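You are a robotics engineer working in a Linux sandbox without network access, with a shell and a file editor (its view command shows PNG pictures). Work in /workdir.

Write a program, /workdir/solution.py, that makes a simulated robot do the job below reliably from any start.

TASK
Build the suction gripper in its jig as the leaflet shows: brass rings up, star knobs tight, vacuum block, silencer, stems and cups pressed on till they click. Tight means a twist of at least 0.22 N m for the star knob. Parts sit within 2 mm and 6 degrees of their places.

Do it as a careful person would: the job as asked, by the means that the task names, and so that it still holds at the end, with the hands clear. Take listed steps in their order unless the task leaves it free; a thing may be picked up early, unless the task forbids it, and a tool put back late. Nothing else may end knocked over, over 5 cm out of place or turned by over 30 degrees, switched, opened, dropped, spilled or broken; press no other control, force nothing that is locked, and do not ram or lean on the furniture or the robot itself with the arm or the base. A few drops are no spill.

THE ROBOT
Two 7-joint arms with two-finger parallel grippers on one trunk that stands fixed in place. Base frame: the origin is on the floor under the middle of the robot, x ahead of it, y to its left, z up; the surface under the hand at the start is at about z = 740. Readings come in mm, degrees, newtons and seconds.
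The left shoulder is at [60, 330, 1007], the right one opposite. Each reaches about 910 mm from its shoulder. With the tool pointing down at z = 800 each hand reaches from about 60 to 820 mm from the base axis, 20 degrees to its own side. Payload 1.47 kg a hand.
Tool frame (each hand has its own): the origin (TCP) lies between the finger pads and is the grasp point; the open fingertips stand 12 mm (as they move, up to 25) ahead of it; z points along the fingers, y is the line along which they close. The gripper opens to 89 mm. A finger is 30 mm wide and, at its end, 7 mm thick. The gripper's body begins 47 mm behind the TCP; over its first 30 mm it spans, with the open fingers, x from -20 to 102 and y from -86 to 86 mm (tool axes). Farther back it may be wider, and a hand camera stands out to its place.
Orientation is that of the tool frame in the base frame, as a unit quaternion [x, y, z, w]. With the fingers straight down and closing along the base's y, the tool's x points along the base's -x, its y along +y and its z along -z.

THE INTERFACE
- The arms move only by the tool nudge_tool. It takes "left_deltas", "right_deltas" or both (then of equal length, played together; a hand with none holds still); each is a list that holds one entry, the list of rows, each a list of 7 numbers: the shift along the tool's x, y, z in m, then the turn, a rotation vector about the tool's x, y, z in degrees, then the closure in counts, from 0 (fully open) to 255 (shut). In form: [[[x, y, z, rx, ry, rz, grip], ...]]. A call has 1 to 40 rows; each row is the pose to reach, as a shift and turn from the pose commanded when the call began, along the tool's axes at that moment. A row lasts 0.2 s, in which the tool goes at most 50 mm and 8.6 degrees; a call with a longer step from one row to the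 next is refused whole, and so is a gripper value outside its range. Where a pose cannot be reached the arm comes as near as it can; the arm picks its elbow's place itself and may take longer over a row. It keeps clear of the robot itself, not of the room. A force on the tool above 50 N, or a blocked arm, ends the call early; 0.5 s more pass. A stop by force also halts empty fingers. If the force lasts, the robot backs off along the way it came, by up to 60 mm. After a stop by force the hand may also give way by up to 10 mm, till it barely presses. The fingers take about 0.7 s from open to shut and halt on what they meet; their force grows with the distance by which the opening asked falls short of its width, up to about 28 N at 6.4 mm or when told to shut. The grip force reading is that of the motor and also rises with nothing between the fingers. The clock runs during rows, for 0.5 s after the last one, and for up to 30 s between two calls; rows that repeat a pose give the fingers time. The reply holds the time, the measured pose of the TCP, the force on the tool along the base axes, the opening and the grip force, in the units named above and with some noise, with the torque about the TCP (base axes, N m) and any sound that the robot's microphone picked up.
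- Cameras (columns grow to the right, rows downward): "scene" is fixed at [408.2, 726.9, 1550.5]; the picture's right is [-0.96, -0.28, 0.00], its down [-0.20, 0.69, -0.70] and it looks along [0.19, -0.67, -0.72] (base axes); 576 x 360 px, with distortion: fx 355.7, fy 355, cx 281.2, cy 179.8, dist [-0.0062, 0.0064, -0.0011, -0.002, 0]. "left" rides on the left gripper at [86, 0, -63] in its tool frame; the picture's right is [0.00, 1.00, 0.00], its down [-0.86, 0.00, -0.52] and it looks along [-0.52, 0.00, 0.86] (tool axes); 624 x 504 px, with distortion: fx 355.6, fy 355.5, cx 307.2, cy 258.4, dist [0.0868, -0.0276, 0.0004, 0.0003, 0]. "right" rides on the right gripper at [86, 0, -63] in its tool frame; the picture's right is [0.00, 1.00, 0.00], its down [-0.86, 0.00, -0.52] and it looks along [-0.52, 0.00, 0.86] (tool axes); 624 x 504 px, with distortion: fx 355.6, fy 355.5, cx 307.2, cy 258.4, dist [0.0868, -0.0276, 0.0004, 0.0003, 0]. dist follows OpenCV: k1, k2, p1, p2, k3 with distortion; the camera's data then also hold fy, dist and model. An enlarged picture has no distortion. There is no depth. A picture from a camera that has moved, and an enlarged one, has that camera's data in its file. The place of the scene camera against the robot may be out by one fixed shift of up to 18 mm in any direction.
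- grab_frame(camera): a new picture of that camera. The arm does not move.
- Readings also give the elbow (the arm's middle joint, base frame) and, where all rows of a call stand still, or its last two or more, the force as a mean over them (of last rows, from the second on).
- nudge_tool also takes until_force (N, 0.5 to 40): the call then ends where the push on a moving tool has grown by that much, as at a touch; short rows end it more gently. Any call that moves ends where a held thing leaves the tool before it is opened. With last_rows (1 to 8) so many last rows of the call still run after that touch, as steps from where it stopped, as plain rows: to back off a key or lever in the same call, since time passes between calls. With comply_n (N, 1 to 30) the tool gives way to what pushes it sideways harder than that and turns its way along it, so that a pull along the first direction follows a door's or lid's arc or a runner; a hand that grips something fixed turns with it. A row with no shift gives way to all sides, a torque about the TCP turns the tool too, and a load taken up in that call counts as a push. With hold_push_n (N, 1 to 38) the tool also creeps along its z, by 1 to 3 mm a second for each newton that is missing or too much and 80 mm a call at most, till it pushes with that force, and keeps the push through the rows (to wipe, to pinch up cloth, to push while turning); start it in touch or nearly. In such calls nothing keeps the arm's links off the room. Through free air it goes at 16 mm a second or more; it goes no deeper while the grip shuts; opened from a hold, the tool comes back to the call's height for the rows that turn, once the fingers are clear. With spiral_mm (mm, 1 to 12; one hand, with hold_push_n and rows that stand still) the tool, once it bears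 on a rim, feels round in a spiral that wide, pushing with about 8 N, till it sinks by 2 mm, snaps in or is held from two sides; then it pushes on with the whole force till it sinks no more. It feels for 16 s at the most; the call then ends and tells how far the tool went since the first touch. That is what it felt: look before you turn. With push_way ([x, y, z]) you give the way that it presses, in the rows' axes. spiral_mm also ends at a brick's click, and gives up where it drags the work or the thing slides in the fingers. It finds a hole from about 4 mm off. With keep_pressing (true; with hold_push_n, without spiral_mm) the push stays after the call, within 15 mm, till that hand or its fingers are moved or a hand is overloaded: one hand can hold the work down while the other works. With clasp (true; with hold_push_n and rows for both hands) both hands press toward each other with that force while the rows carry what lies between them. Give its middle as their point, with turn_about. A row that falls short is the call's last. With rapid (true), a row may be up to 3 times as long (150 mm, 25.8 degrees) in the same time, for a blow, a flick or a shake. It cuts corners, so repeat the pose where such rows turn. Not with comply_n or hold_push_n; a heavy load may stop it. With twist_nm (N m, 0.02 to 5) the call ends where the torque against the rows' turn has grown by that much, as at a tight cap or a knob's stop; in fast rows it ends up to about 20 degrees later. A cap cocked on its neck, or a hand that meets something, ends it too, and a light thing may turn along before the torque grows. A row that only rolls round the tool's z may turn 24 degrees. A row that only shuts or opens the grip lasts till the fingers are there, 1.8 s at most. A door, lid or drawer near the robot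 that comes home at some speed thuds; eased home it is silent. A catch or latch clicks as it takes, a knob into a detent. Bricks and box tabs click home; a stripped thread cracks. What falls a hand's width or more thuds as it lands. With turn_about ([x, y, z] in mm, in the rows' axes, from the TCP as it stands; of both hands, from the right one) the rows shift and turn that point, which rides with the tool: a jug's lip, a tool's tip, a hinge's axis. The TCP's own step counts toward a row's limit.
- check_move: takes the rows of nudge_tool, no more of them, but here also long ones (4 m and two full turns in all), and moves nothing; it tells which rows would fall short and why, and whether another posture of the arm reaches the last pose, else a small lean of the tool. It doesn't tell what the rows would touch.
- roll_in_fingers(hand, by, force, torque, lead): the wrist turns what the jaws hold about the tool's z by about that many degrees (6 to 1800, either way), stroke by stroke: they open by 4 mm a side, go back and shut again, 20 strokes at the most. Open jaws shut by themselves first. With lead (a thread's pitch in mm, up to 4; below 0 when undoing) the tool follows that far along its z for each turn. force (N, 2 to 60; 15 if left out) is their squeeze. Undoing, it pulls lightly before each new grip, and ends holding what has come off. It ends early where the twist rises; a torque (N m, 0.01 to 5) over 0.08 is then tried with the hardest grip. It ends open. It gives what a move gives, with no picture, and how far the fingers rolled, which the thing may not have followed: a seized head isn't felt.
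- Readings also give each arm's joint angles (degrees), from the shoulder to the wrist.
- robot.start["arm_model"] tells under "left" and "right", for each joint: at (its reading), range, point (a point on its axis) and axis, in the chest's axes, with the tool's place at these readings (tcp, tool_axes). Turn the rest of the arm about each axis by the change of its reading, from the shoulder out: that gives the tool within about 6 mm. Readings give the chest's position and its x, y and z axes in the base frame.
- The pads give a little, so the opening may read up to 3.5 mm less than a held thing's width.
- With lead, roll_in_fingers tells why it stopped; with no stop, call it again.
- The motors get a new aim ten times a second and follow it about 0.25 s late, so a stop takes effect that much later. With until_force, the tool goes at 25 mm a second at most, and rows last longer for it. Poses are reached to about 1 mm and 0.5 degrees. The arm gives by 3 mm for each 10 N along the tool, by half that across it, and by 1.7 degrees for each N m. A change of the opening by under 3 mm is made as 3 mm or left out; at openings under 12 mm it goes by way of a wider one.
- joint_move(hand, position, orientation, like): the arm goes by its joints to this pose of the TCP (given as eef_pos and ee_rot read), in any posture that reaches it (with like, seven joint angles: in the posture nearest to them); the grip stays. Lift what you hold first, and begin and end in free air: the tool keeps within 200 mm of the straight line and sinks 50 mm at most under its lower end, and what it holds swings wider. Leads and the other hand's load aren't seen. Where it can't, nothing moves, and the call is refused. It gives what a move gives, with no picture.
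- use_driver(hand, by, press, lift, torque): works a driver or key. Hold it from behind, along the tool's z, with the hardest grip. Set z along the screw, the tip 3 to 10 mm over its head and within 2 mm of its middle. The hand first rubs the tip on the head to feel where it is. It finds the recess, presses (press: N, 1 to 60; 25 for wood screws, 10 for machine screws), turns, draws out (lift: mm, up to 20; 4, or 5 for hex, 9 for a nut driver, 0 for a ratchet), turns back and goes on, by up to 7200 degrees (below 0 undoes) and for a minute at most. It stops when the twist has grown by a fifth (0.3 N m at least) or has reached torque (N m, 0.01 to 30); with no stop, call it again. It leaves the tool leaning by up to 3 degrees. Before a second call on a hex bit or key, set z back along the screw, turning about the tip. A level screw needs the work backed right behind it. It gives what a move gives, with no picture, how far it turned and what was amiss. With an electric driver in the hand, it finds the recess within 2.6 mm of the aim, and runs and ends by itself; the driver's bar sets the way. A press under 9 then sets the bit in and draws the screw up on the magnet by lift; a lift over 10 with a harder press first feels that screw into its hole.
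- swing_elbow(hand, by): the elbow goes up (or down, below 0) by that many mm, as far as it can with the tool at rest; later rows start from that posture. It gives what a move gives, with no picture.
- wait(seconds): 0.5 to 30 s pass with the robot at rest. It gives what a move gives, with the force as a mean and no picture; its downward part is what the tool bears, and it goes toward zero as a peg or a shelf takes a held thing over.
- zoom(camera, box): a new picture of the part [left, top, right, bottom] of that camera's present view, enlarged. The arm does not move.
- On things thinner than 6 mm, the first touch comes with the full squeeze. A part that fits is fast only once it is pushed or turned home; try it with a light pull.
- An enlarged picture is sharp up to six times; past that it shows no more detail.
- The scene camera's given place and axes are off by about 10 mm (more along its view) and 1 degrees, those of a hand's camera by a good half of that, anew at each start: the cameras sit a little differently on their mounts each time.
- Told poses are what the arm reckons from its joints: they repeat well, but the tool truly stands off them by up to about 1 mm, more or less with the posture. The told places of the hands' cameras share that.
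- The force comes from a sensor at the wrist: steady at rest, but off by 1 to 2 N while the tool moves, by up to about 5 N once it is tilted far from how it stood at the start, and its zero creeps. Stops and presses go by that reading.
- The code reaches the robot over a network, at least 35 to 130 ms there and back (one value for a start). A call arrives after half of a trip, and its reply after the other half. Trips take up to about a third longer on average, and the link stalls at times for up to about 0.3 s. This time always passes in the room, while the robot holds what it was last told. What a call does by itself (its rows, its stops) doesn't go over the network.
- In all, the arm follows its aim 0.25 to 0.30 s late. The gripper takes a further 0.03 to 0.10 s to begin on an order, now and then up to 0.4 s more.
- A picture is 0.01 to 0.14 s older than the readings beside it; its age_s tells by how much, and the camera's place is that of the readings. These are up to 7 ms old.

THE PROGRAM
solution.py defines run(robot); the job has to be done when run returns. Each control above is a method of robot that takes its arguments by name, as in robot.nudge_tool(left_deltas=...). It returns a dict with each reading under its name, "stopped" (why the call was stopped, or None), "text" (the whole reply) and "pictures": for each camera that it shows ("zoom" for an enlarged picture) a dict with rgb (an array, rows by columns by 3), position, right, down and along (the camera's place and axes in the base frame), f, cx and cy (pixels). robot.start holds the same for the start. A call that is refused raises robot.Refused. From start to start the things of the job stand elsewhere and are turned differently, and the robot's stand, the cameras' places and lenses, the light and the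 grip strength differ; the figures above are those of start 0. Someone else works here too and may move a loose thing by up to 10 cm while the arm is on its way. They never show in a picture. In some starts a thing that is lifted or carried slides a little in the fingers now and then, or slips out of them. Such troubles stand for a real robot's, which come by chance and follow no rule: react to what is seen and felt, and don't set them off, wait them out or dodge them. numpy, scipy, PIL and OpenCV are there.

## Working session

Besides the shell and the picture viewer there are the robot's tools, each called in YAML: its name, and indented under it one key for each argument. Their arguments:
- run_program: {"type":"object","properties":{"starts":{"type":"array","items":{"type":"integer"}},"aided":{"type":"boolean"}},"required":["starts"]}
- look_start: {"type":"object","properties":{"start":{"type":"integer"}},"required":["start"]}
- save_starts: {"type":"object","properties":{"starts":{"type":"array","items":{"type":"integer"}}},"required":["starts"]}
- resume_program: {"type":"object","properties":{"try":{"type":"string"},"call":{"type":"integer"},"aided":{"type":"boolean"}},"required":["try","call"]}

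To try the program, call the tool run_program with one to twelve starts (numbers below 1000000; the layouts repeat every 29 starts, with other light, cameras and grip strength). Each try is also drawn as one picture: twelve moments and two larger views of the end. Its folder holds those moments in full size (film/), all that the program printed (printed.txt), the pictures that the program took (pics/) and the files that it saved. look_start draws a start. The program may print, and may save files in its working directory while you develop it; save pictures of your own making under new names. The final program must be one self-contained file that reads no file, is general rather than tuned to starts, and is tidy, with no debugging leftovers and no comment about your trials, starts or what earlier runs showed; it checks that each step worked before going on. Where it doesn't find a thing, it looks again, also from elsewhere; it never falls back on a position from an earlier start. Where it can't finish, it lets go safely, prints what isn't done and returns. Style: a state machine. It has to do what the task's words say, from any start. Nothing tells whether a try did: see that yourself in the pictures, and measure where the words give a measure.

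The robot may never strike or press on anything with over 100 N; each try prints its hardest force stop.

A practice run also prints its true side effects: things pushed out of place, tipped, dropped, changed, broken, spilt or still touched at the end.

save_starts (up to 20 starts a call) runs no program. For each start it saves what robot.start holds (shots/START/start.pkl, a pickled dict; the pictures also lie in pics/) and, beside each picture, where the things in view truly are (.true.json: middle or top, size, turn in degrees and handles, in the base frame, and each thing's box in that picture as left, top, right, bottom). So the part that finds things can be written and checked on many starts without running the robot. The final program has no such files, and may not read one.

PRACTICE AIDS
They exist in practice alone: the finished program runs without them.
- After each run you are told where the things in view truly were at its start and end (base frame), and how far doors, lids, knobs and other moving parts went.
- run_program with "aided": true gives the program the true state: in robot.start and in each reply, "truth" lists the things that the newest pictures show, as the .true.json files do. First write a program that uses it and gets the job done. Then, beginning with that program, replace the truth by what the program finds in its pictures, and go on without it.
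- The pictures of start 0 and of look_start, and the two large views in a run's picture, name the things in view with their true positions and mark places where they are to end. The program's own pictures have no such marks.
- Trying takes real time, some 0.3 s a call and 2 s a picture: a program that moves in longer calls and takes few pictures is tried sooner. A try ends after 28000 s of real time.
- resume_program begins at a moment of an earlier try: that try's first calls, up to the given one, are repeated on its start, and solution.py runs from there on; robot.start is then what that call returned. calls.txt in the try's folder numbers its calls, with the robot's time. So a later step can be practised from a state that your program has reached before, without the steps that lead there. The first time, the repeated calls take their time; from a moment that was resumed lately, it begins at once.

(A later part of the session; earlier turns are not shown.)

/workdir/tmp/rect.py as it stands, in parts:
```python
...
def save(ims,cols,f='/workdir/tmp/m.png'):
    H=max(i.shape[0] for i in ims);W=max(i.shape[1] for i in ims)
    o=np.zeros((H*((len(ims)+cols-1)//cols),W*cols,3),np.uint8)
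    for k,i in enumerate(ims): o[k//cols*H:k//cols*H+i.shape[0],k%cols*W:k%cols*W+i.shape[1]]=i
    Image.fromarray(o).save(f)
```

```bash
cd /workdir; sed -n 1195,1215p solution.py; sed -n 2150,2225p solution.py; sed -n 2335,2436p solution.py
```

```text
        self.joints = np.array(reply[side + '_joint angles'])
        self.force = np.array(reply[side + '_force'])
        self.twist = reply[side + '_wrist_torque'][2]
        self.opening = reply[side + '_opening']
        self.stopped = reply['stopped'] or ''
        self.text = reply['text']
        sounds = ' '.join(line for line in self.text.splitlines() if line.startswith('heard'))
        self.clicked |= 'snap' in sounds or 'click' in sounds
        miss = None if expected is None or self.stopped else vector(inv(expected) @ self.pose)
        if miss is None or np.linalg.norm(miss) > 2.5:
            self.aim = self.pose.copy()
        else:
            self.aim = expected @ small(0.25 * miss)

    def check_hold(self):
        if self.held and (self.opening < self.held.least_opening or 'left the tool' in self.stopped):
            raise Dropped('a part slipped out of the fingers')

    def follow(self, poses, **options):
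        """Run the tool through poses that lie one row apart; says whether it got to the end."""
        for start in range(0, len(poses), 40):
            return State.PICK
        self.lost_at = next(part.centre for part in bench.loose if part.kind is seat.kind)
        bench.loose = [part for part in bench.loose if part.kind is not seat.kind]
        self.vain_searches += 1
        return State.SEARCH

    # -------------------------------------------------------------- carrying

    def pick(self):
        """Look at the part from close by, take it and lift it; a grasp that the look upsets again is shunned."""
        bench, hand, part, take = self.bench, self.carry.hand, self.carry.part, self.carry.take
        self.touch, self.lost_at = take.pose, part.centre
        self.travel(hand, take.before, take.swivel)
        hand.move_fingers(take.opening)
        bench.confirm(hand.study(part.centre, 2 * part.shape.radius + 40), part.centre, 90)
        pose = part.pose @ inv(take.target) @ take.pose
        as_planned = part in bench.loose and np.linalg.norm(vector(inv(take.pose) @ pose)) < 8
        if not as_planned or not self.planner.still_free(take, pose, part):
            self.planner.failed += [take.pose] * self.vain_picks
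            self.vain_picks += 1
            return State.CHOOSE if part in bench.loose else State.SEARCH
        self.vain_picks = 0
        bench.loose.remove(part)
        self.grasp(hand, take, pose, part)
        self.lost_at = None
        hand.step(*(take.after - take.pose)[:3, 3], speed=80)
        return State.INSERT if self.carry.seat else State.HAND_OVER if self.carry.sequel else State.SET_DOWN

    @staticmethod
    def grasp(hand, take, pose, part):
        """Go in along the fingers to the pose, and close them on the part."""
        hand.glide(pose @ shift(z=-55), 100)
        hand.glide(pose, 25, until_force=7)
        if np.linalg.norm(hand.pose[:3, 3] - pose[:3, 3]) > 4.5:
            raise Setback('the fingers met something on their way to the part')
        hand.move_fingers(part.kind.grip_opening)
        if not take.width - 3.5 < hand.opening < take.span + 2.5:
            raise Setback('the fingers did not close on the part as they should')
        slack = vector(inv(hand.pose) @ pose)
        hand.held = Held(part.kind, shift(slack[0], 0, slack[2]) @ inv(pose) @ part.pose, part.kind.grip_opening + 1.2)

    def hand_over(self):
        """Hold the part up, and let the other hand take it."""
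        giver, offer, taker, catch = self.hand, self.carry.leave, self.carry.sequel.hand, self.carry.sequel.take
        self.touch, kind = offer.pose, giver.held.kind
        self.travel(giver, offer.pose, offer.swivel)
        taker.parked = False
        self.drive(taker, catch.before, catch.swivel)
        taker.move_fingers(catch.opening)
        self.regard_held(giver, giver.study(apply(offer.target, kind.shape.centre), 2 * kind.shape.radius))
        part = Thing(kind, giver.pose @ giver.held.offset)
        try:
            self.grasp(taker, catch, part.pose @ inv(catch.target) @ catch.pose, part)
        except Setback:
            taker.move_fingers(catch.opening)
            taker.glide(catch.before)
            raise
        self.hand, self.carry, giver.held = taker, self.carry.sequel, None
        giver.move_fingers(offer.opening)
        giver.glide(offer.after, 100)
        return State.INSERT

    def regard_held(self, hand, views):
        """Measure how the part now sits between the fingers."""
        held, tool = hand.held, views[0].tool
        squash = np.diag([1, min(1, hand.opening / CUP.pinches[0].width) if held.kind is CUP else 1, 1, 1])
        part = Thing(held.kind, tool @ squash @ held.offset)
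        seen = in_fingers(part, views)
        if seen.quality < 0.35:
            raise Setback('the part does not sit in the fingers as it should')
        held.offset = inv(tool) @ seen.pose @ inv(part.pose) @ tool @ held.offset

    def tool_for(self, hand, place):
        """The tool pose nearest to the present one that has the held part at a place, or an equal one."""
        now = hand.aim @ hand.held.offset
        spin = vector(inv(place) @ now)[5]

    def fasten(self):
        """Screw a knob tight, or press a part on till it clicks."""
        hand, seat = self.hand, self.seat
        seat.tries += 1
        if seat.tries > 4:
            return State.FINISH
        seat.fastened = self.screw(hand, self.touch) if seat.kind is KNOB else self.press(hand, self.touch)
        if seat.fastened:
            seat.part.pose[2, 3] = self.bench.place_of(seat)[2, 3]
        hand.glide(raised(self.touch, 25), 100)
        hand.glide(self.outlook, 100)
        return State.INSPECT

    def screw(self, hand, pose):
        """Run the knob down its thread, and then tighten it."""
        hand.glide(raised(pose, 20), 100)
        if not hand.glide(pose, 25, until_force=7):
            raise Setback('the fingers met something on their way to the knob')
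        way = np.clip(self.seat.part.pose[2, 3] - self.bench.place_of(self.seat)[2, 3], 0.2, KNOB.proud)
        calls = int(np.ceil(way / THREAD_PITCH / 2))
        for _ in range(calls):
            hand.read(self.robot.roll_in_fingers(hand=hand.side, by=360 * way / THREAD_PITCH / calls, force=30,
                                                 torque=TIGHT, lead=THREAD_PITCH))
            snug = 'rose to the torque' in hand.text
            hand.aim_fingers(hand.opening)
            hand.glide(pointing((*pose[:2, 3], max(hand.pose[2, 3], pose[2, 3] - way - 1)), -UP, hand.pose[:3, 0]))
            if snug:
                break
        return any(self.tighten(hand) for _ in range(4))

    @staticmethod
    def tighten(hand):
        """One slow stroke on the knob's flats, in steps; says whether the twist, read at rest, came to TIGHT."""
        hand.glide(hand.aim @ turn(z=-STROKE))
        unloaded, turned = hand.twist, 0
        hand.move_fingers(0)
        gripped = hand.opening > KNOB.pinches[0].width - 6
        while gripped and turned < STROKE and hand.twist - unloaded < TIGHT:
            step = 6 if hand.twist - unloaded < TIGHT / 4 else 2
            hand.glide(hand.aim @ turn(z=step))
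            turned += step
        tight = hand.twist - unloaded >= TIGHT
        hand.move_fingers(KNOB.work_opening + 3)
        return tight

    def press(self, hand, pose):
        hand.glide(raised(pose, 5), 80)
        unloaded = hand.force
        hand.glide(raised(pose, -5), 10, until_force=3)
        hand.bear_down(unloaded, PRESS_LIMIT, 14, self.bench.brace_for(self.seat))
        hand.step(z=8, speed=30)
        return hand.clicked

    def review(self):
        """Look the finished gripper over; a part that no longer shows in its seat is taken up again."""
        bench = self.bench
        _, views = self.look_at(bench.jig.centre + 50 * UP, 330, 240)
        self.register(views)
        return State.FINISH if bench.verify(views[1], PARTS) else State.CHOOSE

    # -------------------------------------------------------------- when something goes wrong

    def recover(self):
        """Get the hand free and empty, and go on from what the cameras then show."""
        hand, bench = self.hand, self.bench
        if self.touch is not None and not isinstance(self.trouble, Dropped):
            self.planner.failed.append(self.touch)
        self.touch = None
        if isinstance(self.trouble, Dropped) and hand.held:
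            part, hand.held = Thing(hand.held.kind, hand.pose @ hand.held.offset), None
            self.lost_at = part.centre
            if self.carry.seat and misfit(part.pose, bench.place_of(self.seat), part.kind)[0] < 12:
                self.expect_in_seat(fastened=False)
        if not hand.held:
            hand.move_fingers(min(hand.opening + 12, FULL_OPENING))
        if hand.pose[2, 3] < TABLE + 180:
            hand.step(z=40, speed=60)
        if not hand.held:
            return State.SURVEY if bench.mat is None else State.SEARCH
        self.carry = self.planner.unloading(hand)
        if self.carry is None:
            return State.FINISH
        self.lost_at = apply(self.carry.leave.target, hand.held.kind.shape.centre)
        return State.SET_DOWN

    def finish(self):
        """Let go safely, draw back and tell what is left undone."""
        for hand in self.hands:
            try:
                if hand.held:
                    hand.glide(shift(z=TABLE + 25 - hand.pose[2, 3]) @ hand.aim, 25, until_force=4)
                    self.let_go(hand, FULL_OPENING)
                self.park(hand)
            except (Setback, self.robot.Refused) as trouble:
                print(f'The {hand.side} hand could not draw back: {trouble}')
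        undone = [seat.kind.name for seat in self.bench.seats if not seat.done]
        print('Not done: ' + ', '.join(undone) if undone else 'The suction gripper is built.')


def run(robot):
    Builder(robot).run()
```

```bash
cd /workdir; python3 - <<'E'
import glob,os
from PIL import Image, ImageDraw
ev=[('065_start90',324),('065_start90',413),('065_start91',79),('065_start92',146),('066_start98',165),('066_start101',207),('065_start91',176),('065_start94',517),('065_start95',287),('066_start96',106),('066_start99',617)]
W,H=250,202
sheet=Image.new('RGB',(W*6,H*6))
for k,(d,c) in enumerate(ev):
    fs=sorted(glob.glob(f'runs/{d}/pics/*.png'),key=lambda f:int(os.path.basename(f).split('_')[0]))
    num=lambda f:int(os.path.basename(f).split('_')[0])
    hand=[f for f in fs if 'zoom' not in f and 'scene' not in f]
    b=[f for f in hand if num(f)<c][-1:]; a=[f for f in hand if num(f)>c][:2]
    for i,f in enumerate(b+a):
        im=Image.open(f).convert('RGB').resize((W,H)); ImageDraw.Draw(im).text((3,3),d[4:]+' '+os.path.basename(f),fill=(255,255,0))
        sheet.paste(im,(W*(3*(k%2)+i),H*(k//2)))
sheet.save('tmp/events_final.png')
E
```

```text
(no output)
```

View /workdir/tmp/events_final.png

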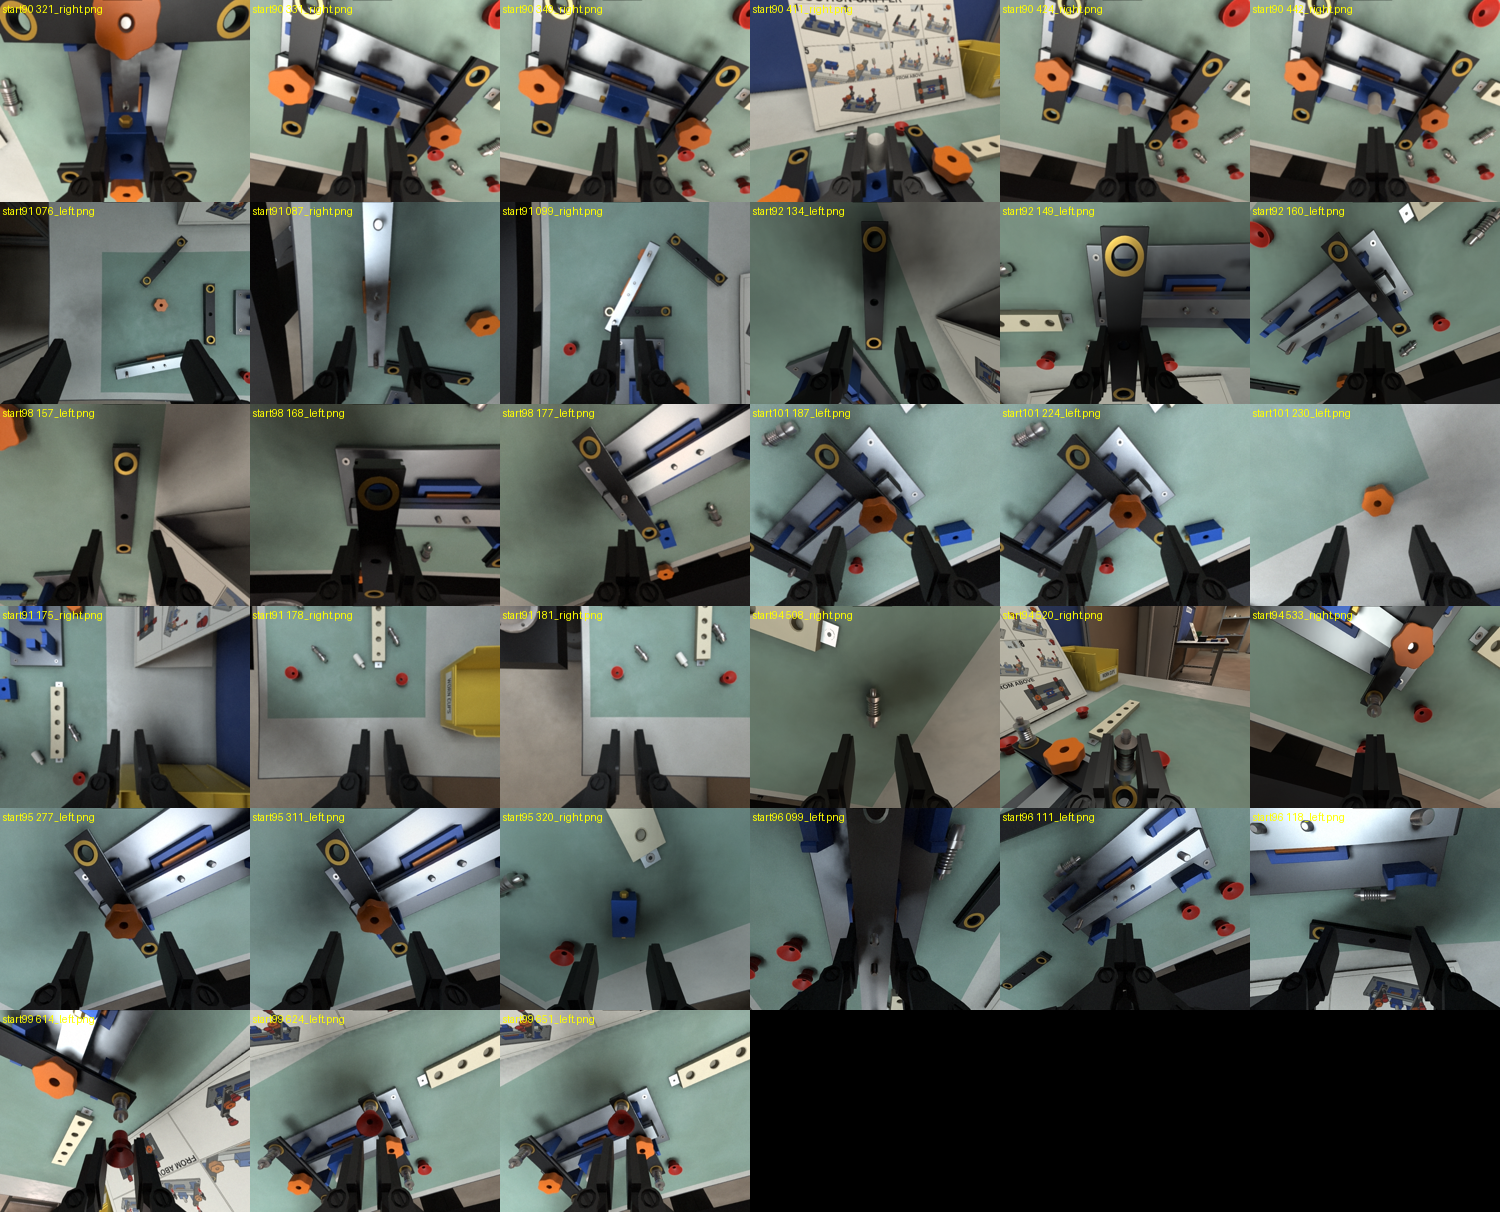

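```bash
cd /workdir; python3 - <<'E'
import glob,os
from PIL import Image, ImageDraw
ev=[('065_start90',324),('065_start90',413),('065_start91',79),('065_start92',146),('066_start98',165),('066_start101',207),('065_start91',176),('065_start94',517),('065_start95',287),('066_start96',106),('066_start99',617)]
W,H=250,202
sheet=Image.new('RGB',(W*6,H*6))
num=lambda f:int(os.path.basename(f).split('_')[0])
for k,(d,c) in enumerate(ev):
    fs=[f for f in sorted(glob.glob(f'runs/{d}/pics/*.png'),key=num) if num(f)>0]
    rows=[l.split() for l in open(f'runs/{d}/calls.txt') if l[0].isdigit()]
    shots=[r for r in rows if r[3] in('grab_frame','zoom')]
    assert len(fs)==len(shots),(d,len(fs),len(shots))
    hand=[(int(r[0]),f) for r,f in zip(shots,fs) if r[3]=='grab_frame']
    b=[f for n,f in hand if n<c][-1:]; a=[f for n,f in hand if n>c][:2]
    for i,f in enumerate(b+a):
        im=Image.open(f).convert('RGB').resize((W,H)); ImageDraw.Draw(im).text((3,3),d[4:]+' '+os.path.basename(f),fill=(255,255,0))
        sheet.paste(im,(W*(3*(k%2)+i),H*(k//2)))
sheet.save('tmp/events_final2.png')
E
```

```text
(no output)
```

View /workdir/tmp/events_final2.png

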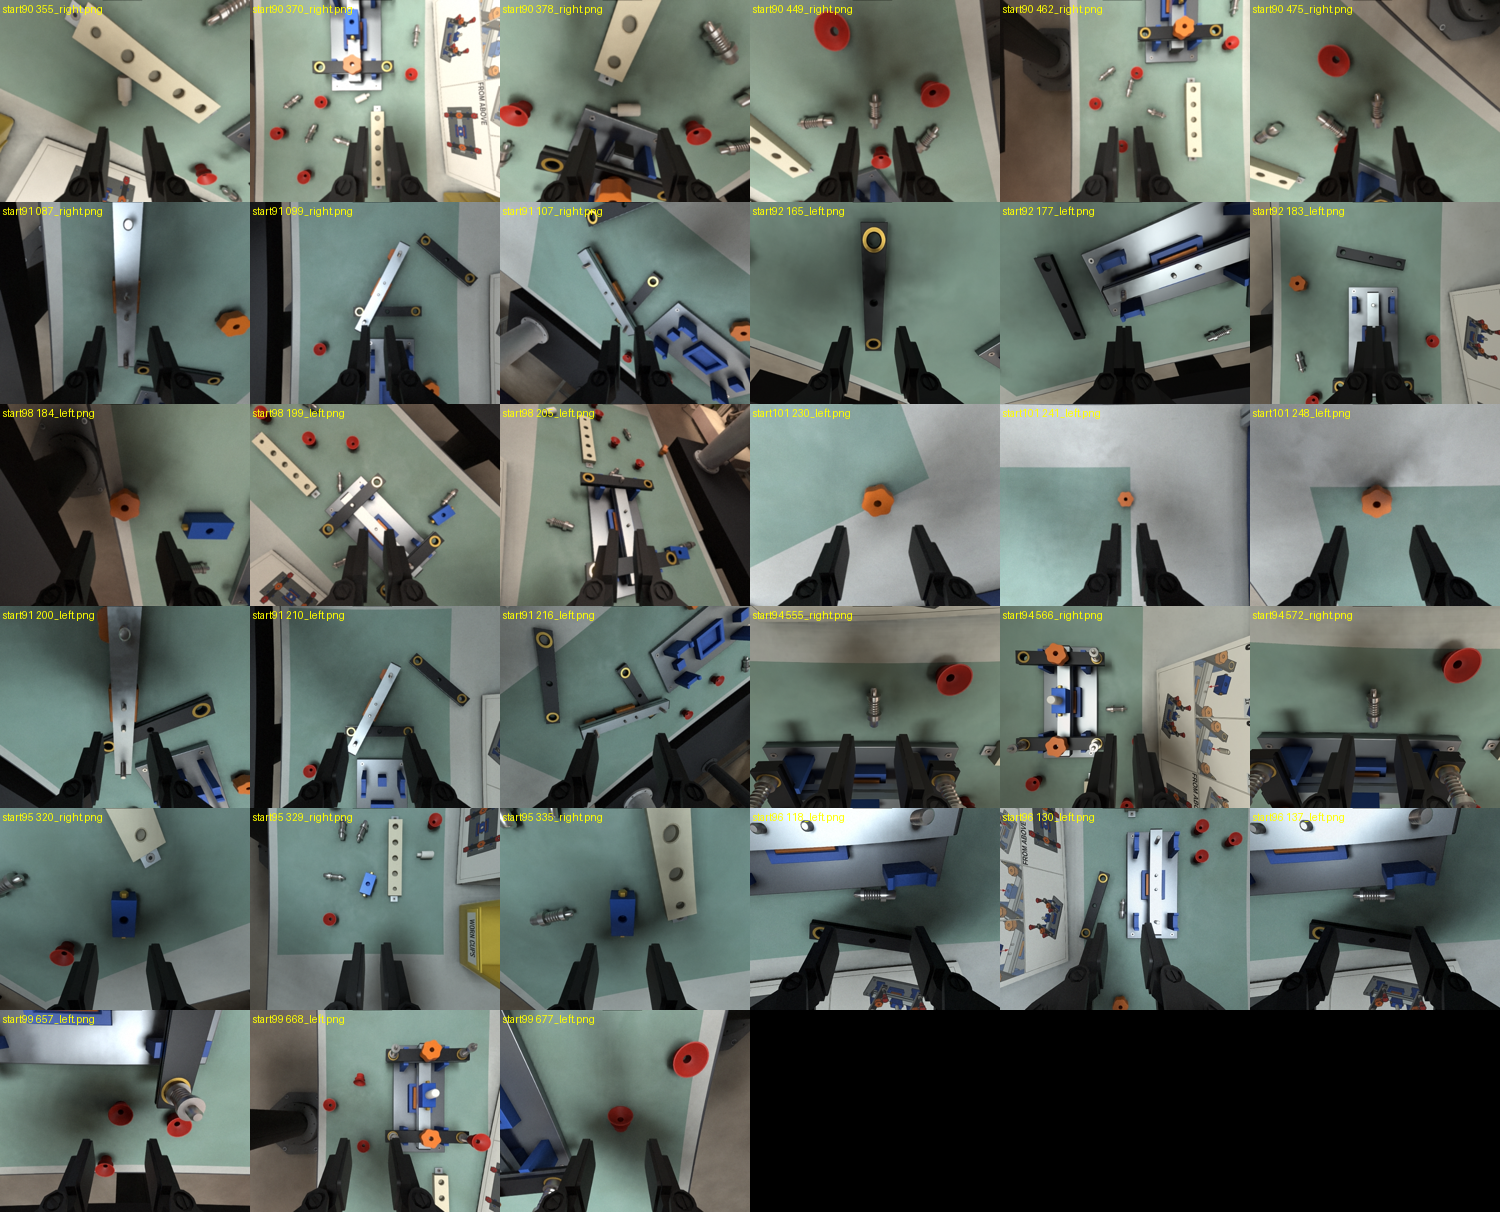

